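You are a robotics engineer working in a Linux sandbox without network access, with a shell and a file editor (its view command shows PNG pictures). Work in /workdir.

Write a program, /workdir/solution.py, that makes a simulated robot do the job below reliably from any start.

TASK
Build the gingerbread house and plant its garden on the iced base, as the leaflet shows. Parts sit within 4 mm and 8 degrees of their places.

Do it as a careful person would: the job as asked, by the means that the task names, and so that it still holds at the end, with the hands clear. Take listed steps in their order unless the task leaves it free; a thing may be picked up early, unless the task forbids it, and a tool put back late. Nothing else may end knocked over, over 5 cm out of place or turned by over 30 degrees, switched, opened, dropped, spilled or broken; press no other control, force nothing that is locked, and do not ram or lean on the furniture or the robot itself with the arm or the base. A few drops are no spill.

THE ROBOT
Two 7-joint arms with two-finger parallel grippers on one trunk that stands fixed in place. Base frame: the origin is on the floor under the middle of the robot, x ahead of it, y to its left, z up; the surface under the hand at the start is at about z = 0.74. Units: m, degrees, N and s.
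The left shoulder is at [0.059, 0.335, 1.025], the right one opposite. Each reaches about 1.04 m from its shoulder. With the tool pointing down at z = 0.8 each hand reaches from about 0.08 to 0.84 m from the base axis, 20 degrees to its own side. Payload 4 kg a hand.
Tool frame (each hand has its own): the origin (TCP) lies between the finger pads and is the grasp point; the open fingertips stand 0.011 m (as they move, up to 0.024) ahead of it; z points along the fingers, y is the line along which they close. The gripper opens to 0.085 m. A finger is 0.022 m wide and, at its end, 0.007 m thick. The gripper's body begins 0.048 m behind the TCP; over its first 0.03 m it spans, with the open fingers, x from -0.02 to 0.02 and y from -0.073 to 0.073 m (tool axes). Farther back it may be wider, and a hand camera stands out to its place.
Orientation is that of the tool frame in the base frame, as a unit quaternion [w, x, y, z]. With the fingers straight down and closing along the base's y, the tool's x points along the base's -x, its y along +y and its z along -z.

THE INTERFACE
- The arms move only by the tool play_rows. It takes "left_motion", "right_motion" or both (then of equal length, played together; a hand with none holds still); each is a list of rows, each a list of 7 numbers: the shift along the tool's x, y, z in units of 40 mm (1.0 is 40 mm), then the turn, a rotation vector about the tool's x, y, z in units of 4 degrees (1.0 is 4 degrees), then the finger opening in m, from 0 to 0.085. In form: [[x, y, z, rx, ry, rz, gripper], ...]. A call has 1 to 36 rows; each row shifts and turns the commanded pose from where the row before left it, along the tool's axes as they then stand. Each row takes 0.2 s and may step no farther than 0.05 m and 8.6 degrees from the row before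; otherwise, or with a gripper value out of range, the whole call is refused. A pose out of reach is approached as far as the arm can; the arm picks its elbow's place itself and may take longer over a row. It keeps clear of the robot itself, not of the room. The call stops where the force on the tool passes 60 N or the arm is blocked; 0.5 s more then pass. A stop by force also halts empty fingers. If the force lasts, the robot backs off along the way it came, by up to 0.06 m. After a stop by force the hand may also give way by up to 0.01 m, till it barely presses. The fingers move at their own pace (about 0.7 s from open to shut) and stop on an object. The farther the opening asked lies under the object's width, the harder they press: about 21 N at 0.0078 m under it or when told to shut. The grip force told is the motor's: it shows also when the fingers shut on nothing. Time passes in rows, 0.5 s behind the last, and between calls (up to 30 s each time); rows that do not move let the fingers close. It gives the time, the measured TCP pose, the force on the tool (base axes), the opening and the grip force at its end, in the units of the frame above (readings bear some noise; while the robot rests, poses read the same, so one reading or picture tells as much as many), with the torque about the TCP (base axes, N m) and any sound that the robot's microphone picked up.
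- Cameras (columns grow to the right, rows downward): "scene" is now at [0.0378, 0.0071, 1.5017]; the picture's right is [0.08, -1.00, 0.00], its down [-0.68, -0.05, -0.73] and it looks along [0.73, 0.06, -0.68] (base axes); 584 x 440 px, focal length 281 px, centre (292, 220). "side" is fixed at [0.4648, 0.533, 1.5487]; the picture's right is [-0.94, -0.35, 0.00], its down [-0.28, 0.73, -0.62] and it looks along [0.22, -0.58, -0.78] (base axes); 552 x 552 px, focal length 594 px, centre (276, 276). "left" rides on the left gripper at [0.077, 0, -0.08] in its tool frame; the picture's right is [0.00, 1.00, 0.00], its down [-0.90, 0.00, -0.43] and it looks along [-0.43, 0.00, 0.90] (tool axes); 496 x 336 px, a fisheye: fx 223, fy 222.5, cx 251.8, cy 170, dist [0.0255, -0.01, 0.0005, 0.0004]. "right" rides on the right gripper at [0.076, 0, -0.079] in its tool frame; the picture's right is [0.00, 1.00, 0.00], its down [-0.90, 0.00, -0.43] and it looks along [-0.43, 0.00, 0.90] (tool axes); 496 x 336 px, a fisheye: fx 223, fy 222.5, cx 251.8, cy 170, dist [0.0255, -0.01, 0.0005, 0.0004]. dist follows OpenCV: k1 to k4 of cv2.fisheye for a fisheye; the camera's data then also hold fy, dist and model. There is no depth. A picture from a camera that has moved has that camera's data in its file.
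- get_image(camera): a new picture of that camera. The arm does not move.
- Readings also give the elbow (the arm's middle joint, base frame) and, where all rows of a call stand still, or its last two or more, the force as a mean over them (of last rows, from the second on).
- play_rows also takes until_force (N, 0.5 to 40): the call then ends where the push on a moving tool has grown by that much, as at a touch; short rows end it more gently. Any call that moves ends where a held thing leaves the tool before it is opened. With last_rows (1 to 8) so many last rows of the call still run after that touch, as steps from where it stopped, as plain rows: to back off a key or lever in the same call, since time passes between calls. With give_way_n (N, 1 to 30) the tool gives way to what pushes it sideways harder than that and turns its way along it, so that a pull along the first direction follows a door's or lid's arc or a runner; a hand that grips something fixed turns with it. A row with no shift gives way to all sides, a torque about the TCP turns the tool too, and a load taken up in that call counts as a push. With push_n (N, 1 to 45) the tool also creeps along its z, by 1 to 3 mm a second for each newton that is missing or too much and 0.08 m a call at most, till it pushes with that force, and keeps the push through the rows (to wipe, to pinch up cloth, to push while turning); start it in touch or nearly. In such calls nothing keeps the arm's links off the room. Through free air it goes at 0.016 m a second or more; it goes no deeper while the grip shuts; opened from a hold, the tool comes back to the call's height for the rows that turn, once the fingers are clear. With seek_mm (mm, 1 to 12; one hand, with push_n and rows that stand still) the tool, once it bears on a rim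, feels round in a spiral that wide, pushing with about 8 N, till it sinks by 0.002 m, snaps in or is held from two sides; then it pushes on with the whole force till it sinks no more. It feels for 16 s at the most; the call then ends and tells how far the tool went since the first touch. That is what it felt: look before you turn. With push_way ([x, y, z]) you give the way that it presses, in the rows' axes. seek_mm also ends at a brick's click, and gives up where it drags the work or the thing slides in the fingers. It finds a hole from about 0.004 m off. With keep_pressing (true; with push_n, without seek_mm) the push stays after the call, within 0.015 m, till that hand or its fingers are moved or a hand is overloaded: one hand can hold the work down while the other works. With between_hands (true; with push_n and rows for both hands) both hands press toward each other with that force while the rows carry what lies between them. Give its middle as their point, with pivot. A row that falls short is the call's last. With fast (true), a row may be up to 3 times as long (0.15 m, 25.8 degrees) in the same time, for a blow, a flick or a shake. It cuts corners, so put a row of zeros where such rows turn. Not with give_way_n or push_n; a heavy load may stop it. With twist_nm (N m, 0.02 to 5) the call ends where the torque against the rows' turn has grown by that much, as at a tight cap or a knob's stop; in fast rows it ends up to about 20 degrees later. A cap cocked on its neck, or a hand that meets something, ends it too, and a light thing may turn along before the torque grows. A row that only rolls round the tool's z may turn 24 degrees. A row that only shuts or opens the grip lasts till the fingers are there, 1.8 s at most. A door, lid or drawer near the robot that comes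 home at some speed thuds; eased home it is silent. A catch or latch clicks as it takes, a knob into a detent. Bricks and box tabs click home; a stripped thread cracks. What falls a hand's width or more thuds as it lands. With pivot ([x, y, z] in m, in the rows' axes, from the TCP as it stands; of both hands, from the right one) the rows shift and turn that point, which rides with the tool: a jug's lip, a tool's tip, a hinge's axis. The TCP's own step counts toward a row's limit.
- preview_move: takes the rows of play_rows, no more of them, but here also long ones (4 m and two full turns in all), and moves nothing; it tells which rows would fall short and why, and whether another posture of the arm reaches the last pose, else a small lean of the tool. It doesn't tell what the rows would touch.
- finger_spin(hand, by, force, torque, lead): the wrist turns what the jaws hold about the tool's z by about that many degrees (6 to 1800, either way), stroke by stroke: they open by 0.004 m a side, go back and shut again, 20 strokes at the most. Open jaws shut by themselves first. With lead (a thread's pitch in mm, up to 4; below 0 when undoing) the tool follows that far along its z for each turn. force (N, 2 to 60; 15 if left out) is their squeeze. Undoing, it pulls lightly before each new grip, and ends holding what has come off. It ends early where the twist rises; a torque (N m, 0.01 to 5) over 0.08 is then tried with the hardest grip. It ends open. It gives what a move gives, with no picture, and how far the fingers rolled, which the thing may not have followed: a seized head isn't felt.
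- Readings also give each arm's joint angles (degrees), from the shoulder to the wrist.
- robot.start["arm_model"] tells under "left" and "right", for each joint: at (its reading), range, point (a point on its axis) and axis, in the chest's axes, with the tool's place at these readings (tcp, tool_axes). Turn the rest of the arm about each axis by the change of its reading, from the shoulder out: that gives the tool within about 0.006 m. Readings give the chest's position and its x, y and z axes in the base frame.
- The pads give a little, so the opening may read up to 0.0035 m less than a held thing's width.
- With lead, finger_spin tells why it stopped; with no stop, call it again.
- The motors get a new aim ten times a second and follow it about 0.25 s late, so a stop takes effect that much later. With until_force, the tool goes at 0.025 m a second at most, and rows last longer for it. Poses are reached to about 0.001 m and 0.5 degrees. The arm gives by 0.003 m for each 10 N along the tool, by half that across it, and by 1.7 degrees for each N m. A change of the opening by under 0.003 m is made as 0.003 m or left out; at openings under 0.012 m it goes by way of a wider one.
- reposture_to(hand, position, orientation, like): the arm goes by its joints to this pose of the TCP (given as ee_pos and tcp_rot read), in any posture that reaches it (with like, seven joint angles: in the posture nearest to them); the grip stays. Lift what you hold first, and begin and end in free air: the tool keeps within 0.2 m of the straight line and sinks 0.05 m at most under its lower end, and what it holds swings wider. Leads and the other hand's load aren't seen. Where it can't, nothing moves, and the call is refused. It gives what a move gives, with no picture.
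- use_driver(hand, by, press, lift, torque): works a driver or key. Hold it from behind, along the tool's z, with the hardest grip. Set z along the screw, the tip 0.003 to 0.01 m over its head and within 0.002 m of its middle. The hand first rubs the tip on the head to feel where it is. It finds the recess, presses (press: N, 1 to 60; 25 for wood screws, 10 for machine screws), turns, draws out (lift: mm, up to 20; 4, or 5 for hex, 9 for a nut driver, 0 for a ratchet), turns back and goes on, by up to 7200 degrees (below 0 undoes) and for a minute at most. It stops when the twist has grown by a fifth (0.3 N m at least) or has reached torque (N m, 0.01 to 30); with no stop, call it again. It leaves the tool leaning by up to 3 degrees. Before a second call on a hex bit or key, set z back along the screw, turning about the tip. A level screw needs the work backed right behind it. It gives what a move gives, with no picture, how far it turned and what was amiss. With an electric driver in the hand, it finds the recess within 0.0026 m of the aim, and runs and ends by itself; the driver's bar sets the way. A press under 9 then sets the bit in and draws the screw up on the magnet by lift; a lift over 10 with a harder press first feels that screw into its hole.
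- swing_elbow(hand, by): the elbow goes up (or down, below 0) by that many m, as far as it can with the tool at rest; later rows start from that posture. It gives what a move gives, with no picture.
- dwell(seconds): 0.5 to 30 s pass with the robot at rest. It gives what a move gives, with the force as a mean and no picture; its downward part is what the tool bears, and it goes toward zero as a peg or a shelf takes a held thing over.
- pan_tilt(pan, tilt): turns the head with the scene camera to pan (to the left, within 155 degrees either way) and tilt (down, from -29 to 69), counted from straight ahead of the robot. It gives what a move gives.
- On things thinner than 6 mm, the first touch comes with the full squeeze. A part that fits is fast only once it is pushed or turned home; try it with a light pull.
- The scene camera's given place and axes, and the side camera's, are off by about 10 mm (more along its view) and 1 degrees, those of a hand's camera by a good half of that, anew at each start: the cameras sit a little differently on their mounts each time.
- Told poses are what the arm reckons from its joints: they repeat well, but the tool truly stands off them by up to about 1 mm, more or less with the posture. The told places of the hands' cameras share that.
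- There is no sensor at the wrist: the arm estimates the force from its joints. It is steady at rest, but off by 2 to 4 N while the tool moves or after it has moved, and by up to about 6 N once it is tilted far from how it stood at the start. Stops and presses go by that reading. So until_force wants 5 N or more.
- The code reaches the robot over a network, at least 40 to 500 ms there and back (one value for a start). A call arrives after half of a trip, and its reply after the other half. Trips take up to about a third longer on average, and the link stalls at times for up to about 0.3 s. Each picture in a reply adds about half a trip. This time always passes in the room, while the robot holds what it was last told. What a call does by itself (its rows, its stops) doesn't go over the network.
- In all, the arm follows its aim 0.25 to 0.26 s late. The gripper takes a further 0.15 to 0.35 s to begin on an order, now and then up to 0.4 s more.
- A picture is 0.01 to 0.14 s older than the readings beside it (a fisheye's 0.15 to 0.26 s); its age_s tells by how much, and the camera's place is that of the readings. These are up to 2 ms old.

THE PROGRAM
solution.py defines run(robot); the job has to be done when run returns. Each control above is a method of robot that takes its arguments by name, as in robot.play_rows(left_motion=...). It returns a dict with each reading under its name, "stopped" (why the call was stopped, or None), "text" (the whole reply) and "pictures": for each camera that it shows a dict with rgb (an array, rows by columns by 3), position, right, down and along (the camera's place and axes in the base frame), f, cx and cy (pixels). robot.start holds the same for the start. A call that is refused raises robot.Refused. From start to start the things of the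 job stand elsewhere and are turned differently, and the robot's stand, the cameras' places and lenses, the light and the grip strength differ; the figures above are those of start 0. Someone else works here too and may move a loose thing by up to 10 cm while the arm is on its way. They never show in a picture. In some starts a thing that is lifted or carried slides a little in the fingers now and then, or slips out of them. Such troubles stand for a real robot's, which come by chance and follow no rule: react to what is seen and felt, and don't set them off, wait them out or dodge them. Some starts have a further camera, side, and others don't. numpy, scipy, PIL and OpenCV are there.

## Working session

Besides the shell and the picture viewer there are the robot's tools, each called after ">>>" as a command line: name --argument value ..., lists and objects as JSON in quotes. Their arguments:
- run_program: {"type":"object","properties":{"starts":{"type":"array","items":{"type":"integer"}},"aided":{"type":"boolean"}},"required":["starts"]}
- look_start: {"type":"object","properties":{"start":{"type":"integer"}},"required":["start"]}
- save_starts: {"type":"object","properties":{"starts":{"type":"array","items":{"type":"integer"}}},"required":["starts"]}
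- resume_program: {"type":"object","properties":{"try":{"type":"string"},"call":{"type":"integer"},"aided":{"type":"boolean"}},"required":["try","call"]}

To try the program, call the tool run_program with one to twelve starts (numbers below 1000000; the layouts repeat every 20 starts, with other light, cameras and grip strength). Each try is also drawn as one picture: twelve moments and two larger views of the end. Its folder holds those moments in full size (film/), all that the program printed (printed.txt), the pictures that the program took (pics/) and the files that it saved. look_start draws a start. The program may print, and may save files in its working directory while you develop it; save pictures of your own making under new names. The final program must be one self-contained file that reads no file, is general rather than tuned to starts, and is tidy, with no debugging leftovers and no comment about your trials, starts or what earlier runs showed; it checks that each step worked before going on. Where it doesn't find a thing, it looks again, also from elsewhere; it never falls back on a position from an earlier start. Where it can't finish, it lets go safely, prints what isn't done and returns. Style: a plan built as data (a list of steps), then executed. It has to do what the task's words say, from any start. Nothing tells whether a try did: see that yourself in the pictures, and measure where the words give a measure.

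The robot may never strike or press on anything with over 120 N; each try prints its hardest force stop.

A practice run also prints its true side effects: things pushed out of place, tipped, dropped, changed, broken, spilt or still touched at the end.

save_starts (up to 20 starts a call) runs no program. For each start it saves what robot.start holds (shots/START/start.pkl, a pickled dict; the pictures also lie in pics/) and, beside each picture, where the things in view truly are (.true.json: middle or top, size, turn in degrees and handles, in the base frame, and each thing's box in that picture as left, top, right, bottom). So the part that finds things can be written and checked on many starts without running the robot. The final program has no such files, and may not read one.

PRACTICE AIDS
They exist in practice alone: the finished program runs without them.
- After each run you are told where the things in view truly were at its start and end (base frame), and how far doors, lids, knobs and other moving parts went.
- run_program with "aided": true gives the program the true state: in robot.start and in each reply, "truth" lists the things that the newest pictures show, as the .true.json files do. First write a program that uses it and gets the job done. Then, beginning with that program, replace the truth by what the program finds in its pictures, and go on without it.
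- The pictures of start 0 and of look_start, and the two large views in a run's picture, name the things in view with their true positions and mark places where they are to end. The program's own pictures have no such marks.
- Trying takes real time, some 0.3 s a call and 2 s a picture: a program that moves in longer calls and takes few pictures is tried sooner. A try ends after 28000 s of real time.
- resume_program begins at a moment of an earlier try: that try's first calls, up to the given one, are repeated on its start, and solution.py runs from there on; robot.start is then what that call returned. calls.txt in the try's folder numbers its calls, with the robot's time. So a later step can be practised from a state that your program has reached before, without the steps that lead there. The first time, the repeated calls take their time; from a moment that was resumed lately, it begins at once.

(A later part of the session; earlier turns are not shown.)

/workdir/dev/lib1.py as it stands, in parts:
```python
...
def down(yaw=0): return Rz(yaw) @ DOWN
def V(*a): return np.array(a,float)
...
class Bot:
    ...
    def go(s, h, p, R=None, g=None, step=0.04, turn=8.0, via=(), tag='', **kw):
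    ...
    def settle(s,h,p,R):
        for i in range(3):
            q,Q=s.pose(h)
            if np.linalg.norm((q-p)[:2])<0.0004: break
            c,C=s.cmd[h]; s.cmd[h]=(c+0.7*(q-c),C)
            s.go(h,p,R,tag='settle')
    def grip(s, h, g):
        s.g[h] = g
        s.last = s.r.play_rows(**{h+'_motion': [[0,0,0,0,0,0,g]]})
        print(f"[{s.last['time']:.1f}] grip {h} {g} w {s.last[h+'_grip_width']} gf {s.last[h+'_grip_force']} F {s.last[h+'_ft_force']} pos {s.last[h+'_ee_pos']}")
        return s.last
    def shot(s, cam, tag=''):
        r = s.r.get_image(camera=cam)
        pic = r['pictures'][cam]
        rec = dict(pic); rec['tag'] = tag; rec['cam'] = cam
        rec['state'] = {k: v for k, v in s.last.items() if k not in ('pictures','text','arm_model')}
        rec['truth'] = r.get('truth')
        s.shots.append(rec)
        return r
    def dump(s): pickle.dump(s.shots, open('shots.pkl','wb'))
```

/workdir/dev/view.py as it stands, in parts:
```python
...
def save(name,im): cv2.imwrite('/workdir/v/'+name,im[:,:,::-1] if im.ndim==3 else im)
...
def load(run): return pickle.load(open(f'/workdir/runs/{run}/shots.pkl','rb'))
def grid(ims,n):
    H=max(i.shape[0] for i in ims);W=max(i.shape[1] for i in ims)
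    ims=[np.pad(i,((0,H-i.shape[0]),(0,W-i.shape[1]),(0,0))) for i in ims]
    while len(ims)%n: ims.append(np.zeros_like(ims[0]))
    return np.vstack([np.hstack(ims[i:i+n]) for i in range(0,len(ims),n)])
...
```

>>> run_program --starts '[0]' --aided true

```text
start 0: the program ran to its end; ended at 428 s after 280 calls; force stops 0; side effects: house side0 broken; house roof1 broken; house toadstool5 broken; picture: runs/006_start0/film.png
truly, at the start (base frame, m): gingerbread wall middle [0.723, 0.235, 0.773], turned -90.0 degrees; gingerbread gable middle [0.793, 0.235, 0.792], turned -90.0 degrees; gingerbread roof middle [0.648, 0.235, 0.759], turned 0.0 degrees; gingerbread wall middle [0.723, -0.255, 0.773], turned -90.0 degrees; gingerbread gable middle [0.793, -0.255, 0.792], turned -90.0 degrees; gingerbread roof middle [0.648, -0.255, 0.759], turned 0.0 degrees; peppermint stick middle [0.799, -0.01, 0.764], turned 0.0 degrees; sugar tree middle [0.568, 0.155, 0.78], turned -90.0 degrees; sugar tree middle [0.568, 0.251, 0.78], turned -90.0 degrees; sugar tree middle [0.568, -0.25, 0.78], turned -90.0 degrees; orange lollipop middle [0.568, 0.203, 0.78], turned -90.0 degrees; orange lollipop middle [0.568, -0.31, 0.78], turned -90.0 degrees; red toadstool middle [0.568, 0.299, 0.771], turned -90.0 degrees; red toadstool middle [0.568, -0.19, 0.771], turned -90.0 degrees; iced base middle [0.653, -0.01, 0.759], turned -90.0 degrees; green work board middle [0.683, -0.01, 0.752], turned -90.0 degrees
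truly, at the end (base frame, m): gingerbread wall middle [-10.304, -8.096, -59.975], turned -90.0 degrees; gingerbread gable middle [0.613, -0.01, 0.808], turned -90.0 degrees; gingerbread roof middle [0.653, 0.025, 0.842], turned 91.0 degrees; gingerbread wall middle [0.653, -0.05, 0.789], turned 0.0 degrees; gingerbread gable middle [0.693, -0.01, 0.808], turned -90.0 degrees; gingerbread roof middle [-15.303, -8.094, -59.989], turned 0.0 degrees; peppermint stick middle [0.641, -0.19, 0.754], turned 88.0 degrees; sugar tree middle [0.654, -0.107, 0.78], turned -90.0 degrees; sugar tree middle [0.713, 0.086, 0.78], turned -90.0 degrees; sugar tree middle [0.714, -0.107, 0.78], turned -90.0 degrees; orange lollipop middle [0.575, 0.02, 0.78], turned 180.0 degrees; orange lollipop middle [0.575, -0.041, 0.78], turned 0.0 degrees; red toadstool middle [0.634, 0.087, 0.771], turned -90.0 degrees; red toadstool middle [0.584, -0.1, 0.771], turned -90.0 degrees
 -0.2] w 0.0175 gf 20.6 stop None 
[374.3] settle left [0.633  0.0865 0.814 ] err [-0.1  0.5 -0.6] rot [ 0.1 -0.1  0.5] F [0.4, -0.5, 0.5] w 0.0175 gf 21.0 stop None 
[376.9] insert left [0.633  0.0865 0.792 ] err [0.9 0.7 2. ] rot [ 0.2 -0.2  0.5] F [0.0, -0.5, 5.9] w 0.0175 gf 20.6 stop None 
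[378.9] grip left 0.034 w 0.034 gf 0.0 F [0.6, -0.7, 1.1] pos [0.6337, 0.0873, 0.7941]
[380.2] leave left [0.633  0.0865 0.837 ] err [-0.2  0.1 -0.6] rot [ 0.1 -0.1  0.5] F [0.8, -0.9, -0.4] w 0.034 gf 0.1 stop None 
[389.7] travel left [0.48 0.36 1.  ] err [-2.  -1.3 -0.6] rot [ 0.1 -0.6  0.5] F [1.1, -2.4, -0.6] w 0.034 gf 0.0 stop None 
[399.1] travel right [ 0.568 -0.19   0.839] err [ 1.2 -0.3 -0. ] rot [ 0.2  0.1 -0. ] F [0.4, 0.4, -1.1] w 0.0345 gf 0.0 stop None 
[401.1] down right [ 0.568 -0.19   0.794] err [ 0.6 -1.1 -0.6] rot [ 0.2  0.2 -0. ] F [1.4, 0.1, -4.0] w 0.0345 gf 0.1 stop None 
[402.0] settle right [ 0.568 -0.19   0.794] err [0.7 0.  0. ] rot [0.2 0.1 0.2] F [1.1, -0.5, -3.4] w 0.0345 gf 0.1 stop None 
[402.9] settle right [ 0.568 -0.19   0.794] err [-0.6  0.  -0.2] rot [0.2 0.2 0.2] F [-0.1, -0.4, -1.3] w 0.0345 gf 0.1 stop None 
[403.8] settle right [ 0.568 -0.19   0.794] err [-0.4  0.  -0.2] rot [0.2 0.2 0.2] F [-0.2, -0.4, -1.4] w 0.0345 gf 0.0 stop None 
[405.3] grip right 0 w 0.0192 gf 20.5 F [0.3, -0.4, 0.1] pos [0.5682, -0.1898, 0.794]
[407.2] lift right [ 0.568 -0.19   0.824] err [-0.3  0.   0.2] rot [0.2 0.1 0.2] F [0.3, 0.7, -3.3] w 0.0187 gf 20.9 stop None 
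[410.3] travel right [ 0.583 -0.1    0.814] err [0.2 0.6 1.7] rot [0.2 0.1 0.2] F [0.0, -1.1, -1.2] w 0.0187 gf 20.5 stop None 
[411.2] settle right [ 0.583 -0.1    0.814] err [ 0.  -0.5 -0.4] rot [0.2 0.2 0.2] F [0.9, 0.4, -1.9] w 0.0187 gf 20.9 stop None 
[412.1] settle right [ 0.583 -0.1    0.814] err [ 0.   0.6 -0.3] rot [0.2 0.2 0.2] F [-1.1, 0.2, -1.1] w 0.0187 gf 20.6 stop None 
[412.9] settle right [ 0.583 -0.1    0.814] err [ 0.   0.4 -0.6] rot [0.2 0.2 0.2] F [-1.1, 0.2, -1.1] w 0.0187 gf 20.7 stop None 
[415.6] insert right [ 0.583 -0.1    0.792] err [ 0.3 -0.   1.7] rot [0.2 0.1 0.2] F [1.3, 1.5, 1.3] w 0.0187 gf 20.3 stop None 
[417.3] grip right 0.034 w 0.0335 gf 0.0 F [0.4, 0.0, -2.5] pos [0.5825, -0.1003, 0.7915]
[418.6] leave right [ 0.583 -0.1    0.837] err [-0.4 -0.3  0.2] rot [0.2 0.  0.2] F [0.3, -1.0, -3.5] w 0.0335 gf 0.0 stop None 
[428.1] travel right [ 0.48 -0.36  1.  ] err [ 0.3 -1.2 -1. ] rot [ 0.3 -0.1  0.2] F [1.1, 1.3, -1.5] w 0.0335 gf 0.0 stop None
```

```bash
cd /workdir; grep -vE "settle|travel" runs/006_start0/printed.txt | cut -c1-230 | sed 's/stop None//' | head -90
```

```text
[10.5] down left [0.723 0.235 0.793] err [-0.3  0.4 -0.3] rot [-0.  -0.2 -0.2] F [1.3, -2.0, 1.5] w 0.0275 gf 0.0  
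[12.9] grip left 0 w 0.0065 gf 20.3 F [1.2, -2.0, 1.3] pos [0.7227, 0.2353, 0.7928]
[14.8] lift left [0.723 0.235 0.823] err [-0.1  0.  -0. ] rot [-0.  -0.2 -0.2] F [0.0, -0.8, -1.2] w 0.0065 gf 20.4  
[21.6] insert left [0.653 0.03  0.807] err [0.6 0.1 0.2] rot [-0.1  0.   0.1] F [-1.1, 0.6, 0.1] w 0.0065 gf 20.1  
[23.1] grip left 0.02 w 0.02 gf 0.0 F [-1.1, 0.6, 0.5] pos [0.6534, 0.03, 0.8069]
[24.4] leave left [0.653 0.03  0.852] err [ 0.5 -0.1  0.7] rot [-0.1  0.1  0.1] F [0.2, -1.2, -0.4] w 0.02 gf 0.1  
[34.7] down right [ 0.723 -0.255  0.793] err [-0.7 -0.7 -0.8] rot [0.2 0.  0.2] F [0.7, 0.7, -1.8] w 0.0285 gf 0.0  
[38.1] grip right 0 w 0.006 gf 20.3 F [0.3, 0.5, -1.8] pos [0.7229, -0.2547, 0.7934]
[40.1] lift right [ 0.723 -0.255  0.823] err [-0.3  0.1  0.5] rot [ 0.1 -0.1 -0.2] F [-0.3, 1.0, -3.2] w 0.006 gf 20.0  
[49.7] insert right [ 0.653 -0.05   0.807] err [0.3 0.1 2.2] rot [ 0.1  0.1 -0.2] F [0.4, -2.0, -0.3] w 0.006 gf 21.1 stop stopped in row 5 (right hand): the force on the tool changed by as much as was asked; the commanded pose no
[51.2] grip right 0.02 w 0.02 gf 0.1 F [0.1, -2.2, -1.2] pos [0.6531, -0.0499, 0.8091]
[52.5] leave right [ 0.6533 -0.0499  0.8542] err [ 0.4 -0.5  0.5] rot [0. 0. 0.] F [1.1, -1.2, -3.4] w 0.02 gf 0.0  
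[62.1] down right [ 0.7888 -0.255   0.8159] err [-0.   0.2  0.8] rot [-0.3 -0.1  0.3] F [-0.7, 0.2, -1.8] w 0.028 gf 0.0  
[63.4] grip right 0 w 0.006 gf 20.4 F [-0.9, 0.1, -2.0] pos [0.789, -0.2557, 0.8169]
[65.6] lift right [ 0.7868 -0.255   0.8459] err [ 1.1 -0.2  1.1] rot [-0.3 -0.1  0.3] F [1.5, 1.9, -1.2] w 0.006 gf 19.9  
[74.0] insert right [ 0.693 -0.01   0.83 ] err [-0.6 -0.6  2.6] rot [-0.1  0.1  0.2] F [0.0, 0.7, 2.7] w 0.006 gf 19.9  
[76.0] grip right 0.02 w 0.02 gf 0.0 F [0.7, 0.3, -0.2] pos [0.6923, -0.0107, 0.8325]
[77.3] leave right [ 0.693 -0.01   0.875] err [-0.9 -0.6  1. ] rot [-0.1  0.1  0.2] F [1.4, 2.5, -3.0] w 0.02 gf 0.1  
[87.7] down left [0.7888 0.235  0.8159] err [ 0.1  0.1 -0.9] rot [-0.   0.2 -0.1] F [-0.5, -1.6, 2.1] w 0.028 gf 0.0  
[89.2] grip left 0 w 0.006 gf 20.0 F [0.0, -1.6, 2.7] pos [0.789, 0.235, 0.8158]
[91.4] lift left [0.7868 0.235  0.8459] err [-0.1  0.1 -1. ] rot [0.1 0.2 0.2] F [0.1, -1.1, 0.4] w 0.006 gf 20.2  
[99.8] insert left [ 0.613 -0.01   0.83 ] err [0.3 0.1 2.3] rot [0.2 0.2 0.1] F [0.4, -0.9, 4.2] w 0.006 gf 20.4  
[101.3] grip left 0.02 w 0.02 gf 0.0 F [-0.7, -1.1, 1.0] pos [0.6131, -0.0097, 0.8311]
[102.7] leave left [ 0.613 -0.01   0.875] err [0.4 0.5 1. ] rot [0.2 0.2 0.1] F [-0.6, -0.7, -0.6] w 0.02 gf 0.1  
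[111.8] down left [0.648 0.235 0.779] err [-0.6  0.3  0.6] rot [0. 0. 0.] F [0.0, -1.1, 1.2] w 0.0348 gf 0.1  
[116.0] grip left 0 w 0.0175 gf 20.6 F [0.2, 0.0, 1.1] pos [0.6479, 0.2345, 0.7798]
[118.0] lift left [0.648 0.235 0.809] err [0.1 0.3 0.2] rot [-0.1  0.   0.1] F [0.4, -1.4, -0.7] w 0.0175 gf 20.9  
[128.4] insert left [0.653  0.0352 0.8567] err [0.5 0.7 2.6] rot [-0.1  0.1 -0.1] F [1.1, -1.1, 1.0] w 0.0175 gf 21.3 stop stopped in row 8 (left hand): the force on the tool changed by as much as was asked; the commanded pose now
[130.0] grip left 0.032 w 0.0325 gf 0.1 F [1.0, -1.6, 0.2] pos [0.6535, 0.0358, 0.8594]
[131.3] leave left [0.6535 0.0617 0.8962] err [-0.4 -0.8  0. ] rot [-0.  -0.2  0. ] F [0.3, -1.8, 0.0] w 0.0325 gf 0.2  
[140.4] down right [ 0.648 -0.255  0.779] err [-0.9 -1.8  0. ] rot [-0.2  0.3  0.3] F [-0.6, 0.8, -0.9] w 0.0348 gf 0.0  
[144.7] grip right 0 w 0.0208 gf 20.9 F [1.5, 1.3, -3.1] pos [0.6482, -0.2558, 0.7794]
[146.7] lift right [ 0.648 -0.255  0.809] err [-0.2 -0.5  0.3] rot [-0.2  0.2  0.3] F [-0.3, 0.9, -4.7] w 0.0208 gf 20.7  
[156.6] insert right [ 0.653  -0.0552  0.8567] err [ 0.5  0.4 -0.5] rot [-0.3  0.1  0.2] F [0.0, 0.6, -0.2] w 0.0208 gf 20.9  
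[158.4] grip right 0.032 w 0.032 gf 0.1 F [-0.1, 0.6, -0.1] pos [0.6536, -0.0548, 0.8566]
[159.7] leave right [ 0.653  -0.081   0.8935] err [ 0.1 -0.2  0.4] rot [-0.4 -0.   0.3] F [-0.2, 1.7, -1.8] w 0.032 gf 0.0  
[170.1] down right [ 0.7953 -0.0199  0.785 ] err [ 0.1  0.3 -0.4] rot [-0.2  0.2  0.5] F [-1.0, 1.0, 0.4] w 0.026 gf 0.1  
[171.4] grip right 0 w 0.012 gf 21.1 F [-0.8, 1.5, -1.2] pos [0.7949, -0.0196, 0.7847]
[173.6] lift right [ 0.7933 -0.0199  0.815 ] err [-0.9  1.2 -0.7] rot [-0.4  0.2  0.4] F [-0.2, 0.5, -1.9] w 0.012 gf 21.0  
[185.0] insert right [ 0.6431 -0.01    0.88  ] err [0.3 0.2 0.6] rot [-0.1  0.3  0.3] F [1.4, 1.2, 0.8] w 0.012 gf 20.1  
[186.6] grip right 0.026 w 0.026 gf 0.3 F [0.2, 0.6, -2.5] pos [0.6423, -0.0105, 0.8791]
[187.9] leave right [ 0.6431 -0.01    0.925 ] err [-0.7 -0.3 -0.4] rot [-0.1  0.3  0.3] F [-0.4, 0.1, -2.3] w 0.026 gf 0.1  
[205.3] down left [0.568  0.251  0.7905] err [-1.1 -0.6  0.2] rot [ 0.2 -0.  -0.2] F [0.3, -0.8, 1.6] w 0.0365 gf 0.1  
[209.6] grip left 0 w 0.022 gf 20.8 F [-0.8, -1.1, 0.2] pos [0.568, 0.2513, 0.7909]
[211.6] lift left [0.568  0.251  0.8205] err [-0.9  0.3  0.3] rot [ 0.2 -0.  -0.2] F [0.1, -0.3, 0.5] w 0.022 gf 20.6  
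[220.7] insert left [0.713  0.0865 0.7885] err [0.3 0.3 2.5] rot [ 0.2 -0.  -0.2] F [-0.3, -0.2, 0.7] w 0.022 gf 21.0 stop stopped in row 8 (left hand): the force on the tool changed by as much as was asked; the commanded pose now
[222.2] grip left 0.034 w 0.0335 gf 0.0 F [0.0, -0.5, 0.3] pos [0.7133, 0.0867, 0.791]
[223.6] leave left [0.7133 0.0868 0.836 ] err [ 0.1  0.2 -0.2] rot [-0.1 -0.1  0.2] F [1.5, -0.2, -0.4] w 0.0335 gf 0.1  
[244.7] down right [ 0.568  -0.25    0.7905] err [ 1.4 -0.7  0.9] rot [0.  0.  0.5] F [2.3, 0.3, -0.4] w 0.0355 gf 0.1  
[248.7] grip right 0 w 0.022 gf 20.6 F [-0.2, -0.7, -2.7] pos [0.5687, -0.2501, 0.7907]
[250.7] lift right [ 0.568  -0.25    0.8205] err [ 0.8 -0.8  0.4] rot [0.  0.  0.5] F [-0.3, 0.8, -2.5] w 0.022 gf 20.7  
[259.6] insert right [ 0.713  -0.107   0.7885] err [0.2 0.8 1.6] rot [0.  0.  0.5] F [-0.3, 0.3, 2.1] w 0.022 gf 20.8  
[261.2] grip right 0.034 w 0.0335 gf 0.0 F [0.8, 1.0, -1.9] pos [0.7127, -0.1065, 0.7873]
[262.6] leave right [ 0.713  -0.107   0.8335] err [0.1 0.3 0.2] rot [ 0.  -0.2  0.5] F [1.3, 0.0, -2.1] w 0.0335 gf 0.0  
[267.9] down right [0.568  0.155  0.7905] err [-1.3 -0.2 -1.5] rot [-0.   0.2  0.5] F [1.0, 0.0, 0.0] w 0.0367 gf 0.0  
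[271.9] grip right 0 w 0.022 gf 20.8 F [-0.8, 0.6, -1.6] pos [0.5679, 0.1546, 0.7902]
[273.9] lift right [0.568  0.155  0.8205] err [-0.4 -0.6 -0.4] rot [0.  0.  0.5] F [0.2, 0.4, -3.3] w 0.022 gf 20.9  
[283.1] insert right [ 0.653  -0.107   0.7885] err [0.1 0.4 1.4] rot [0.2 0.  0.5] F [0.1, 0.2, 2.5] w 0.022 gf 20.9  
[284.8] grip right 0.034 w 0.0335 gf 0.1 F [1.8, 1.3, -3.1] pos [0.6531, -0.107, 0.788]
[286.1] leave right [ 0.653  -0.107   0.8335] err [-0.3 -0.4 -0.4] rot [ 0.  -0.2  0.5] F [-0.6, 0.7, -3.1] w 0.0335 gf 0.1  
[301.4] down left [0.568  0.1999 0.8116] err [-0.9 -1.1 -0.4] rot [-0.  -0.   0.3] F [-0.1, 0.2, 1.9] w 0.0367 gf 0.0  
[304.1] grip left 0 w 0.0187 gf 20.6 F [0.0, -0.3, 0.8] pos [0.568, 0.2, 0.8114]
[306.0] lift left [0.568  0.1999 0.8416] err [0.  0.4 0. ] rot [-0.1 -0.1  0.3] F [1.1, -0.4, -1.0] w 0.0187 gf 21.1  
[315.9] insert left [0.5719 0.02   0.8096] err [ 0.  -0.2  1.4] rot [-0.1 -0.2  0.1] F [-0.6, 0.2, 4.3] w 0.0187 gf 21.4  
[317.5] grip left 0.034 w 0.0345 gf 0.0 F [-0.7, -0.7, 1.1] pos [0.5718, 0.0196, 0.8098]
[318.9] leave left [0.5719 0.02   0.8546] err [-0.1  0.2  0.3] rot [-0.1 -0.2  0.1] F [0.1, -1.0, -0.3] w 0.0345 gf 0.1  
[328.2] down right [ 0.568  -0.3069  0.8116] err [ 0.5 -1.  -0.6] rot [ 0.1 -0.2  0.2] F [0.2, 0.9, -2.0] w 0.0367 gf 0.1  
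[332.4] grip right 0 w 0.0187 gf 20.7 F [-1.4, -0.3, -2.8] pos [0.5674, -0.307, 0.8124]
[334.5] lift right [ 0.568  -0.3069  0.8416] err [-0.8 -0.   0.2] rot [ 0.1 -0.2  0. ] F [0.5, 0.5, -4.2] w 0.0187 gf 20.8  
[344.5] insert right [ 0.5719 -0.04    0.8096] err [0.4 0.2 2.6] rot [-0.2 -0.1  0.1] F [0.0, 0.5, 1.4] w 0.0187 gf 20.8 stop stopped in row 8 (right hand): the force on the tool changed by as much as was asked; the commanded pose
[346.2] grip right 0.034 w 0.0345 gf 0.0 F [0.3, 0.5, 0.5] pos [0.5724, -0.0399, 0.8121]
[347.5] leave right [ 0.5723 -0.0398  0.8572] err [ 0.3 -0.6  0.3] rot [0.1 0.  0. ] F [2.0, 1.3, -2.6] w 0.0345 gf 0.1  
[362.1] down left [0.568 0.299 0.794] err [-1.2  0.6 -0.6] rot [ 0.1 -0.1  0.5] F [0.6, -0.2, 0.7] w 0.0345 gf 0.0  
[366.1] grip left 0 w 0.018 gf 20.1 F [-0.1, -1.4, 1.7] pos [0.5676, 0.299, 0.7943]
[368.1] lift left [0.568 0.299 0.824] err [-0.7 -0.5  0.4] rot [ 0.1 -0.2  0.5] F [-0.4, -0.9, -0.2] w 0.0175 gf 21.0  
[376.9] insert left [0.633  0.0865 0.792 ] err [0.9 0.7 2. ] rot [ 0.2 -0.2  0.5] F [0.0, -0.5, 5.9] w 0.0175 gf 20.6  
[378.9] grip left 0.034 w 0.034 gf 0.0 F [0.6, -0.7, 1.1] pos [0.6337, 0.0873, 0.7941]
[380.2] leave left [0.633  0.0865 0.837 ] err [-0.2  0.1 -0.6] rot [ 0.1 -0.1  0.5] F [0.8, -0.9, -0.4] w 0.034 gf 0.1  
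[401.1] down right [ 0.568 -0.19   0.794] err [ 0.6 -1.1 -0.6] rot [ 0.2  0.2 -0. ] F [1.4, 0.1, -4.0] w 0.0345 gf 0.1  
[405.3] grip right 0 w 0.0192 gf 20.5 F [0.3, -0.4, 0.1] pos [0.5682, -0.1898, 0.794]
[407.2] lift right [ 0.568 -0.19   0.824] err [-0.3  0.   0.2] rot [0.2 0.1 0.2] F [0.3, 0.7, -3.3] w 0.0187 gf 20.9  
[415.6] insert right [ 0.583 -0.1    0.792] err [ 0.3 -0.   1.7] rot [0.2 0.1 0.2] F [1.3, 1.5, 1.3] w 0.0187 gf 20.3  
[417.3] grip right 0.034 w 0.0335 gf 0.0 F [0.4, 0.0, -2.5] pos [0.5825, -0.1003, 0.7915]
[418.6] leave right [ 0.583 -0.1    0.837] err [-0.4 -0.3  0.2] rot [0.2 0.  0.2] F [0.3, -1.0, -3.5] w 0.0335 gf 0.0  
```

View /workdir/runs/006_start0/film.png

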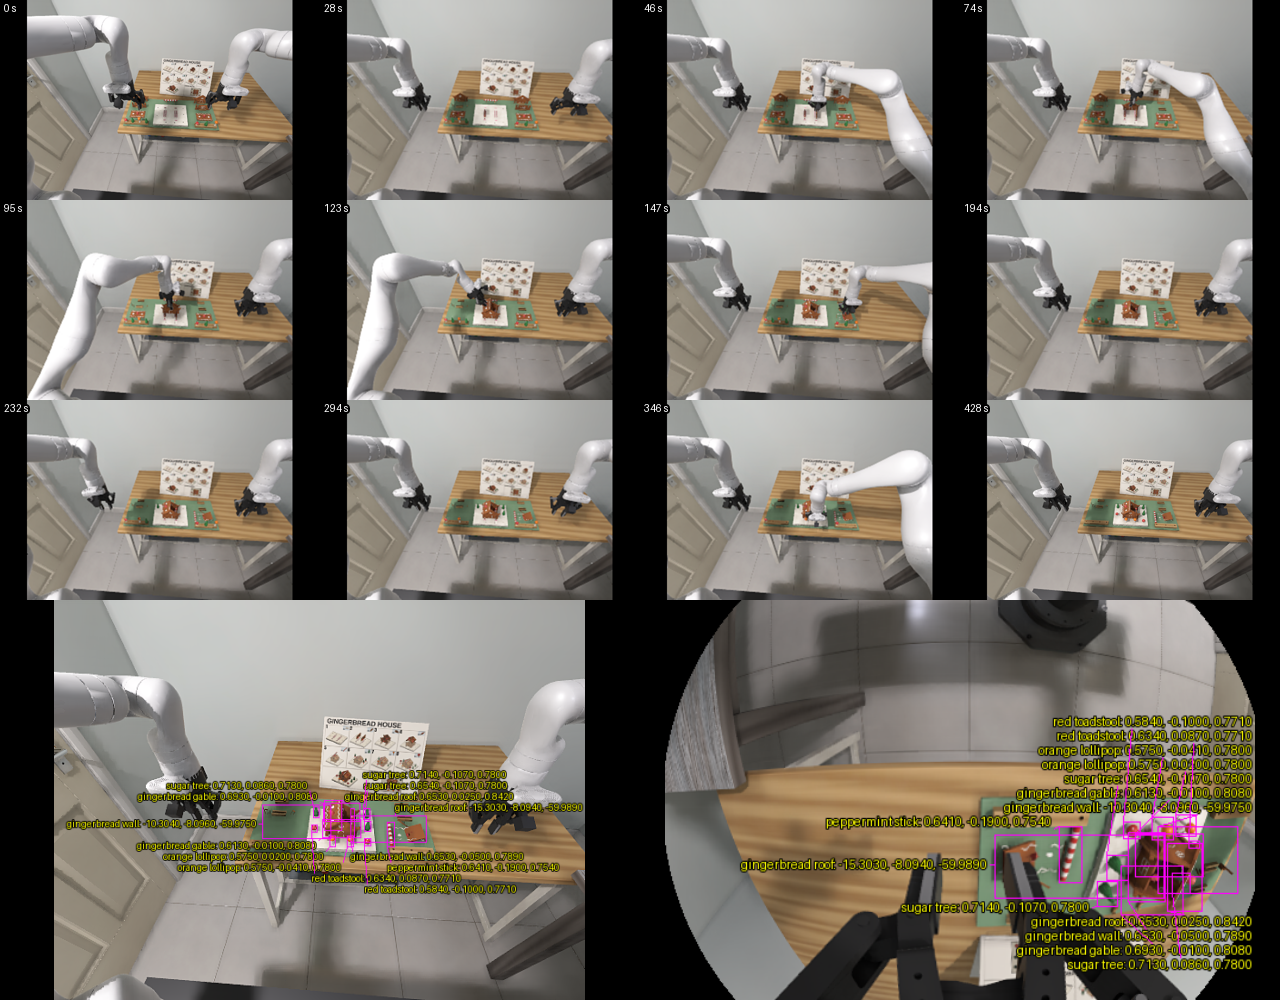

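```bash
cd /workdir/dev; python3 -c "
from view import *
S=load('006_start0')
idx=[0,1,2,7,9,10,15,16,25,27,31,32]
def lab(i):
    im=np.ascontiguousarray(S[i]['rgb'][::-1,::-1]); cv2.putText(im,f'{i} '+S[i]['cam']+' '+S[i]['tag'],(5,330),0,0.5,(255,255,0),1); return im
save('a.png',grid([lab(i) for i in idx],3))
"
```

```text
(no output)
```

View /workdir/v/a.png

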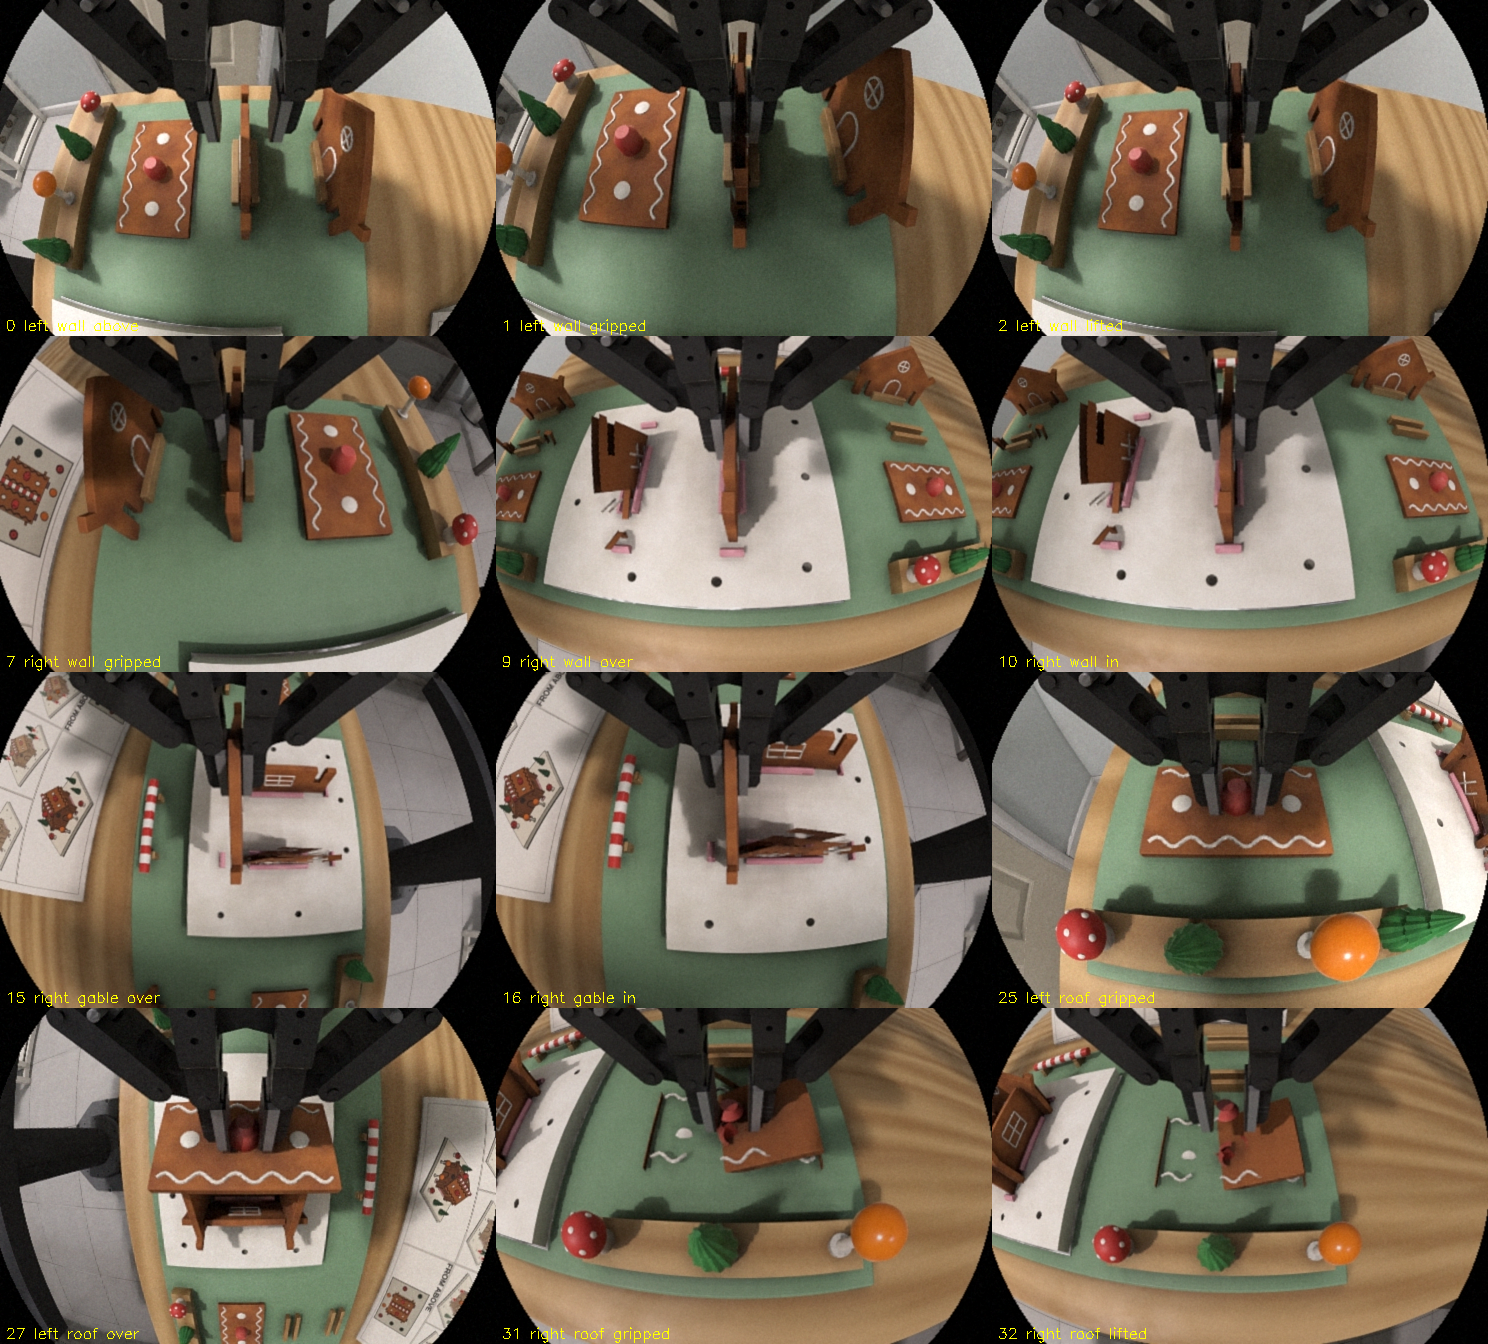

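```bash
cd /workdir; cat > dev/trav.py <<'EOF'
B=V(0.653,-0.01,0.764); SG={'left':1,'right':-1}; yaw={'left':0,'right':0}
def travel(b,h,p,R,y,z=0.91,g=None):
    c,C=b.cmd[h]; sh=V(0.059,0.335*SG[h],0)
    def lift(q):
        q=V(q[0],q[1],max(z,q[2])); d=(q-sh)[:2]; n=np.linalg.norm(d)
        if n>0.68: q[:2]=sh[:2]+d*0.68/n
        return q
    a,e=lift(c),lift(p); via=[(a,C)]
    k=int(abs(y-yaw[h])//100)
    for i in range(k):
        t=(i+1)/(k+1); via.append((a+(e-a)*t,down(yaw[h]+(y-yaw[h])*t)))
    via.append((e,R)); yaw[h]=y
    b.go(h,p,R,via=via,g=g,tag='travel')
def park(b,h): travel(b,h,V(0.48,SG[h]*0.36,1.0),down(0),0)
def near(b,p):
    t=[x for x in b.last.get('truth',{}).get('things',[]) if 'board' not in x['name']] if isinstance(b.last.get('truth'),dict) else b.last.get('truth')
    x=min(t,key=lambda x:np.linalg.norm(V(*x['centre'])[:2]-p[:2])); return x['name'],x['centre'],x['yaw'],x['tilt']
def run(robot):
    b = Bot(robot)
    try: job(b)
    finally: b.dump()
EOF
cat > dev/e6.py <<'EOF'
def job(b):
    def test(h,p,R,y,w,tag):
        op=w+0.014
        travel(b,h,p+Z*0.045-V(0.004,0,0)*(p[0]>0.78),R,y,g=op); b.shot(h,tag)
        b.go(h,p,R,step=0.01,tag='down'); b.settle(h,p,R)
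        for d in (-1,0,0.5,1,2,3,5):
            b.grip(h,w-d/1000); r=b.r.dwell(seconds=0.5); print('   RES',tag,h,'d',d,'w',b.last[h+'_grip_width'],r[h+'_grip_width'],'gf',b.last[h+'_grip_force'],r[h+'_grip_force'],near(b,p))
            b.grip(h,op)
        b.shot(h,tag)
        b.go(h,p+Z*0.045-V(0.004,0,0)*(p[0]>0.78),R)
    for h in ('left','right'):
        s=SG[h]; y=-0.01+s*0.245
        test(h,V(0.723,y,0.793),down(90*s),90*s,0.006,'wall')
        test(h,V(0.648,y,0.779),down(0),0,0.0175,'roof')
        test(h,V(0.568,0.299 if s>0 else -0.19,0.794),down(90*s),90*s,0.022,'toad')
        test(h,V(0.568,0.251 if s>0 else -0.25,0.7905),down(90*s),90*s,0.022,'tree')
        test(h,V(0.568,0.203 if s>0 else -0.31,0.812),down(90*s),90*s,0.020,'lolly')
        park(b,h)
EOF
cat dev/lib1.py dev/trav.py dev/e6.py > solution.py
```

```text
(no output)
```

>>> run_program --starts '[0]' --aided true

```text
start 0: the program ran to its end; ended at 365 s after 283 calls; force stops 0; side effects: house side0 broken; picture: runs/007_start0/film.png
truly, at the start (base frame, m): gingerbread wall middle [0.723, 0.235, 0.773], turned -90.0 degrees; gingerbread gable middle [0.793, 0.235, 0.792], turned -90.0 degrees; gingerbread roof middle [0.648, 0.235, 0.759], turned 0.0 degrees; gingerbread wall middle [0.723, -0.255, 0.773], turned -90.0 degrees; gingerbread gable middle [0.793, -0.255, 0.792], turned -90.0 degrees; gingerbread roof middle [0.648, -0.255, 0.759], turned 0.0 degrees; peppermint stick middle [0.799, -0.01, 0.764], turned 0.0 degrees; sugar tree middle [0.568, 0.155, 0.78], turned -90.0 degrees; sugar tree middle [0.568, 0.251, 0.78], turned -90.0 degrees; sugar tree middle [0.568, -0.25, 0.78], turned -90.0 degrees; orange lollipop middle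 [0.568, 0.203, 0.78], turned -90.0 degrees; orange lollipop middle [0.568, -0.31, 0.78], turned -90.0 degrees; red toadstool middle [0.568, 0.299, 0.771], turned -90.0 degrees; red toadstool middle [0.568, -0.19, 0.771], turned -90.0 degrees; iced base middle [0.653, -0.01, 0.759], turned -90.0 degrees; green work board middle [0.683, -0.01, 0.752], turned -90.0 degrees
truly, at the end (base frame, m): gingerbread wall middle [-10.303, -8.096, -59.975], turned -90.0 degrees; gingerbread gable middle [0.793, 0.235, 0.792], turned -90.0 degrees; gingerbread roof middle [0.648, 0.235, 0.759], turned 0.0 degrees; gingerbread wall middle [0.723, -0.255, 0.773], turned -90.0 degrees; gingerbread gable middle [0.793, -0.255, 0.792], turned -90.0 degrees; gingerbread roof middle [0.648, -0.256, 0.759], turned 0.0 degrees; peppermint stick middle [0.799, -0.01, 0.764], turned 0.0 degrees; sugar tree middle [0.568, 0.155, 0.78], turned -90.0 degrees; sugar tree middle [0.568, 0.251, 0.78], turned -90.0 degrees; sugar tree middle [0.568, -0.25, 0.78], turned -90.0 degrees; orange lollipop middle [0.568, 0.203, 0.78], turned -90.0 degrees; orange lollipop middle [0.568, -0.31, 0.78], turned -90.0 degrees; red toadstool middle [0.568, 0.299, 0.771], turned -90.0 degrees; red toadstool middle [0.568, -0.19, 0.771], turned -90.0 degrees
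1.7] settle right [ 0.568 -0.31   0.812] err [ 0.  -0.6 -0.1] rot [-0.1  0.1  0.2] F [-1.3, 0.6, -2.7] w 0.0333 gf 0.0 stop None 
[332.6] settle right [ 0.568 -0.31   0.812] err [-0.1  0.3  0. ] rot [-0.1  0.1  0.2] F [0.0, -0.2, -0.4] w 0.0333 gf 0.0 stop None 
[333.9] grip right 0.021 w 0.0213 gf 0.1 F [0.0, -0.3, -0.5] pos [0.5679, -0.3098, 0.8121]
   RES lolly right d -1 w 0.0213 0.0213 gf 0.1 0.0 ('orange lollipop', [0.568, -0.31, 0.78], -90.0, 0)
[336.4] grip right 0.034 w 0.034 gf 0.1 F [0.0, -0.2, -0.4] pos [0.5679, -0.3098, 0.8121]
[337.7] grip right 0.02 w 0.02 gf 1.1 F [0.0, -0.3, -0.4] pos [0.5679, -0.3098, 0.8121]
   RES lolly right d 0 w 0.02 0.02 gf 1.1 0.4 ('orange lollipop', [0.568, -0.31, 0.781], -90.0, 0)
[340.4] grip right 0.034 w 0.034 gf 0.0 F [0.0, -0.3, -0.4] pos [0.5679, -0.3097, 0.8121]
[341.6] grip right 0.0195 w 0.02 gf 0.9 F [0.1, -0.2, -0.5] pos [0.5679, -0.3098, 0.8121]
   RES lolly right d 0.5 w 0.02 0.02 gf 0.9 1.1 ('orange lollipop', [0.568, -0.31, 0.781], -90.0, 0)
[344.1] grip right 0.034 w 0.0335 gf 0.0 F [0.1, -0.2, -0.5] pos [0.5679, -0.3098, 0.8121]
[345.4] grip right 0.019 w 0.02 gf 1.6 F [0.1, -0.2, -0.4] pos [0.5679, -0.3098, 0.8121]
   RES lolly right d 1 w 0.02 0.02 gf 1.6 1.8 ('orange lollipop', [0.568, -0.31, 0.78], -90.0, 0)
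[348.0] grip right 0.034 w 0.0335 gf 0.2 F [0.1, -0.2, -0.4] pos [0.5679, -0.3097, 0.8121]
[349.2] grip right 0.018000000000000002 w 0.0195 gf 3.0 F [0.1, -0.2, -0.4] pos [0.5679, -0.3098, 0.8121]
   RES lolly right d 2 w 0.0195 0.0195 gf 3.0 3.1 ('orange lollipop', [0.568, -0.31, 0.78], -90.0, 0)
[351.8] grip right 0.034 w 0.0345 gf 0.1 F [0.1, -0.2, -0.5] pos [0.5679, -0.3098, 0.8121]
[353.3] grip right 0.017 w 0.0195 gf 4.0 F [0.1, -0.2, -0.4] pos [0.5679, -0.3098, 0.8121]
   RES lolly right d 3 w 0.0195 0.0195 gf 4.0 3.8 ('orange lollipop', [0.568, -0.31, 0.78], -90.0, 0)
[355.8] grip right 0.034 w 0.034 gf 0.1 F [0.0, -0.2, -0.5] pos [0.5679, -0.3098, 0.8121]
[357.5] grip right 0.015 w 0.0192 gf 8.1 F [0.1, -0.2, -0.4] pos [0.5679, -0.3098, 0.8121]
   RES lolly right d 5 w 0.0192 0.0192 gf 8.1 7.8 ('orange lollipop', [0.568, -0.31, 0.78], -90.0, 0)
[360.2] grip right 0.034 w 0.0345 gf 0.0 F [0.0, -0.2, -0.5] pos [0.5679, -0.3098, 0.8121]
[361.6]  right [ 0.568 -0.31   0.857] err [0.6 0.4 0.7] rot [-0.2 -0.   0.2] F [-1.1, 0.4, -2.4] w 0.0345 gf 0.1 stop None 
[365.3] travel right [ 0.48 -0.36  1.  ] err [0.6 0.  0.3] rot [-0.3  0.2  0. ] F [1.7, 0.0, -3.3] w 0.0345 gf 0.1 stop None
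```

```bash
cd /workdir; grep RES $(ls -d runs/*|tail -1)/printed.txt | cut -c7-150
```

```text
 wall left d -1 w 0.008 0.008 gf 0.0 0.0 ('gingerbread wall', [0.723, 0.235, 0.773], -90.0, 0)
 wall left d 0 w 0.006 0.006 gf 0.6 0.6 ('gingerbread wall', [0.723, 0.235, 0.773], -90.0, 0)
 wall left d 0.5 w 0.006 0.006 gf 0.1 0.1 ('gingerbread wall', [0.723, 0.235, 0.773], -90.0, 0)
 wall left d 1 w 0.006 0.006 gf 3.5 3.6 ('gingerbread wall', [0.723, 0.235, 0.773], -90.0, 0)
 wall left d 2 w 0.006 0.006 gf 4.4 3.4 ('gingerbread wall', [0.723, 0.235, 0.773], -90.0, 0)
 wall left d 3 w 0.006 0.006 gf 8.1 8.5 ('gingerbread wall', [0.723, 0.235, 0.773], -90.0, 0)
 wall left d 5 w 0.0055 0.0055 gf 19.3 19.7 ('gingerbread gable', [0.793, 0.235, 0.792], -90.0, 0)
 roof left d -1 w 0.0187 0.0187 gf 0.0 0.1 ('gingerbread roof', [0.648, 0.235, 0.759], 0.0, 0)
 roof left d 0 w 0.018 0.018 gf 0.1 0.6 ('gingerbread roof', [0.648, 0.235, 0.759], 0.0, 0)
 roof left d 0.5 w 0.0175 0.0175 gf 0.7 0.7 ('gingerbread roof', [0.648, 0.235, 0.759], 0.0, 0)
 roof left d 1 w 0.0175 0.0175 gf 1.7 1.8 ('gingerbread roof', [0.648, 0.235, 0.759], 0.0, 0)
 roof left d 2 w 0.0175 0.0175 gf 3.5 3.7 ('gingerbread roof', [0.648, 0.235, 0.759], 0.0, 0)
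 roof left d 3 w 0.0175 0.0175 gf 6.1 5.5 ('gingerbread roof', [0.648, 0.235, 0.759], 0.0, 0)
 roof left d 5 w 0.0175 0.0175 gf 9.6 9.3 ('gingerbread roof', [0.648, 0.235, 0.759], 0.0, 0)
 toad left d -1 w 0.0227 0.0227 gf 0.1 0.1 ('red toadstool', [0.568, 0.299, 0.771], -90.0, 0)
 toad left d 0 w 0.0215 0.0215 gf 0.4 0.3 ('red toadstool', [0.568, 0.299, 0.771], -90.0, 0)
 toad left d 0.5 w 0.0215 0.022 gf 0.0 0.0 ('red toadstool', [0.568, 0.299, 0.771], -90.0, 0)
 toad left d 1 w 0.0215 0.0215 gf 1.0 0.7 ('red toadstool', [0.568, 0.299, 0.771], -90.0, 0)
 toad left d 2 w 0.0208 0.0205 gf 7.7 1.6 ('red toadstool', [0.568, 0.299, 0.771], -90.0, 0)
 toad left d 3 w 0.0205 0.0205 gf 1.4 1.2 ('red toadstool', [0.568, 0.299, 0.771], -90.0, 0)
 toad left d 5 w 0.02 0.02 gf 5.4 4.9 ('red toadstool', [0.568, 0.299, 0.771], -90.0, 0)
 tree left d -1 w 0.0232 0.0232 gf 0.1 0.0 ('sugar tree', [0.568, 0.251, 0.78], -90.0, 0)
 tree left d 0 w 0.022 0.022 gf 0.1 0.0 ('sugar tree', [0.568, 0.251, 0.78], -90.0, 0)
 tree left d 0.5 w 0.022 0.022 gf 1.4 1.6 ('sugar tree', [0.568, 0.251, 0.78], -90.0, 0)
 tree left d 1 w 0.022 0.022 gf 1.5 2.2 ('sugar tree', [0.568, 0.251, 0.78], -90.0, 0)
 tree left d 2 w 0.022 0.022 gf 3.9 2.9 ('sugar tree', [0.568, 0.251, 0.78], -90.0, 0)
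 tree left d 3 w 0.022 0.022 gf 5.6 5.6 ('sugar tree', [0.568, 0.251, 0.78], -90.0, 0)
 tree left d 5 w 0.022 0.022 gf 9.6 9.4 ('sugar tree', [0.568, 0.251, 0.78], -90.0, 0)
 lolly left d -1 w 0.0213 0.0213 gf 0.1 0.1 ('orange lollipop', [0.568, 0.203, 0.78], -90.0, 0)
 lolly left d 0 w 0.02 0.02 gf 0.1 0.2 ('orange lollipop', [0.568, 0.203, 0.781], -90.0, 0)
 lolly left d 0.5 w 0.02 0.02 gf 1.1 1.4 ('orange lollipop', [0.568, 0.203, 0.781], -90.0, 0)
 lolly left d 1 w 0.02 0.02 gf 1.2 1.2 ('orange lollipop', [0.568, 0.203, 0.78], -90.0, 0)
 lolly left d 2 w 0.0195 0.0195 gf 3.0 3.2 ('orange lollipop', [0.568, 0.203, 0.78], -90.0, 0)
 lolly left d 3 w 0.0195 0.0195 gf 4.0 3.9 ('orange lollipop', [0.568, 0.203, 0.78], -90.0, 0)
 lolly left d 5 w 0.0192 0.0192 gf 9.8 9.2 ('orange lollipop', [0.568, 0.203, 0.78], -90.0, 0)
 wall right d -1 w 0.0067 0.0067 gf 0.0 0.0 ('gingerbread wall', [0.723, -0.255, 0.773], -90.0, 0)
 wall right d 0 w 0.006 0.006 gf 0.0 0.1 ('gingerbread wall', [0.723, -0.255, 0.773], -90.0, 0)
 wall right d 0.5 w 0.006 0.006 gf 0.1 0.1 ('gingerbread wall', [0.723, -0.255, 0.773], -90.0, 0)
 wall right d 1 w 0.006 0.006 gf 2.9 2.6 ('gingerbread wall', [0.723, -0.255, 0.773], -90.0, 0)
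 wall right d 2 w 0.006 0.006 gf 3.6 4.2 ('gingerbread wall', [0.723, -0.255, 0.773], -90.0, 0)
 wall right d 3 w 0.006 0.006 gf 7.9 7.9 ('gingerbread wall', [0.723, -0.255, 0.773], -90.0, 0)
 wall right d 5 w 0.006 0.006 gf 20.7 20.8 ('gingerbread wall', [0.723, -0.255, 0.773], -90.0, 0)
 roof right d -1 w 0.0187 0.0192 gf 0.2 0.2 ('gingerbread roof', [0.648, -0.255, 0.759], 0.0, 0)
 roof right d 0 w 0.0175 0.0175 gf 1.4 1.1 ('gingerbread roof', [0.648, -0.256, 0.759], 0.0, 0)
 roof right d 0.5 w 0.0175 0.0175 gf 1.7 1.7 ('gingerbread roof', [0.648, -0.256, 0.759], 0.0, 0)
 roof right d 1 w 0.0175 0.0175 gf 1.4 1.9 ('gingerbread roof', [0.648, -0.256, 0.759], 0.0, 0)
 roof right d 2 w 0.0175 0.0175 gf 3.6 3.7 ('gingerbread roof', [0.648, -0.256, 0.759], 0.0, 0)
 roof right d 3 w 0.0175 0.0175 gf 6.0 5.8 ('gingerbread roof', [0.648, -0.256, 0.759], 0.0, 0)
 roof right d 5 w 0.0175 0.0175 gf 10.3 10.0 ('gingerbread roof', [0.648, -0.256, 0.759], 0.0, 0)
 toad right d -1 w 0.0227 0.0227 gf 0.1 0.1 ('red toadstool', [0.568, -0.19, 0.771], -90.0, 0)
 toad right d 0 w 0.0215 0.0215 gf 0.2 0.1 ('red toadstool', [0.568, -0.19, 0.771], -90.0, 0)
 toad right d 0.5 w 0.022 0.022 gf 0.0 0.1 ('red toadstool', [0.568, -0.19, 0.771], -90.0, 0)
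 toad right d 1 w 0.0215 0.0215 gf 1.0 0.9 ('red toadstool', [0.568, -0.19, 0.771], -90.0, 0)
 toad right d 2 w 0.0208 0.02 gf 7.4 17.0 ('red toadstool', [0.568, -0.19, 0.771], -90.0, 0)
 toad right d 3 w 0.0208 0.0208 gf 3.5 3.2 ('red toadstool', [0.568, -0.19, 0.771], -90.0, 0)
 toad right d 5 w 0.0205 0.0205 gf 7.5 7.7 ('red toadstool', [0.568, -0.19, 0.771], -90.0, 0)
 tree right d -1 w 0.0225 0.0225 gf 0.1 0.1 ('sugar tree', [0.568, -0.25, 0.78], -90.0, 0)
 tree right d 0 w 0.022 0.022 gf 0.4 0.0 ('sugar tree', [0.568, -0.25, 0.78], -90.0, 0)
 tree right d 0.5 w 0.022 0.022 gf 0.2 0.3 ('sugar tree', [0.568, -0.25, 0.78], -90.0, 0)
 tree right d 1 w 0.022 0.022 gf 1.2 1.4 ('sugar tree', [0.568, -0.25, 0.78], -90.0, 0)
 tree right d 2 w 0.022 0.022 gf 3.9 3.7 ('sugar tree', [0.568, -0.25, 0.78], -90.0, 0)
 tree right d 3 w 0.022 0.022 gf 5.2 6.0 ('sugar tree', [0.568, -0.25, 0.78], -90.0, 0)
 tree right d 5 w 0.022 0.022 gf 9.8 9.9 ('sugar tree', [0.568, -0.25, 0.78], -90.0, 0)
 lolly right d -1 w 0.0213 0.0213 gf 0.1 0.0 ('orange lollipop', [0.568, -0.31, 0.78], -90.0, 0)
 lolly right d 0 w 0.02 0.02 gf 1.1 0.4 ('orange lollipop', [0.568, -0.31, 0.781], -90.0, 0)
 lolly right d 0.5 w 0.02 0.02 gf 0.9 1.1 ('orange lollipop', [0.568, -0.31, 0.781], -90.0, 0)
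 lolly right d 1 w 0.02 0.02 gf 1.6 1.8 ('orange lollipop', [0.568, -0.31, 0.78], -90.0, 0)
 lolly right d 2 w 0.0195 0.0195 gf 3.0 3.1 ('orange lollipop', [0.568, -0.31, 0.78], -90.0, 0)
 lolly right d 3 w 0.0195 0.0195 gf 4.0 3.8 ('orange lollipop', [0.568, -0.31, 0.78], -90.0, 0)
 lolly right d 5 w 0.0192 0.0192 gf 8.1 7.8 ('orange lollipop', [0.568, -0.31, 0.78], -90.0, 0)
```

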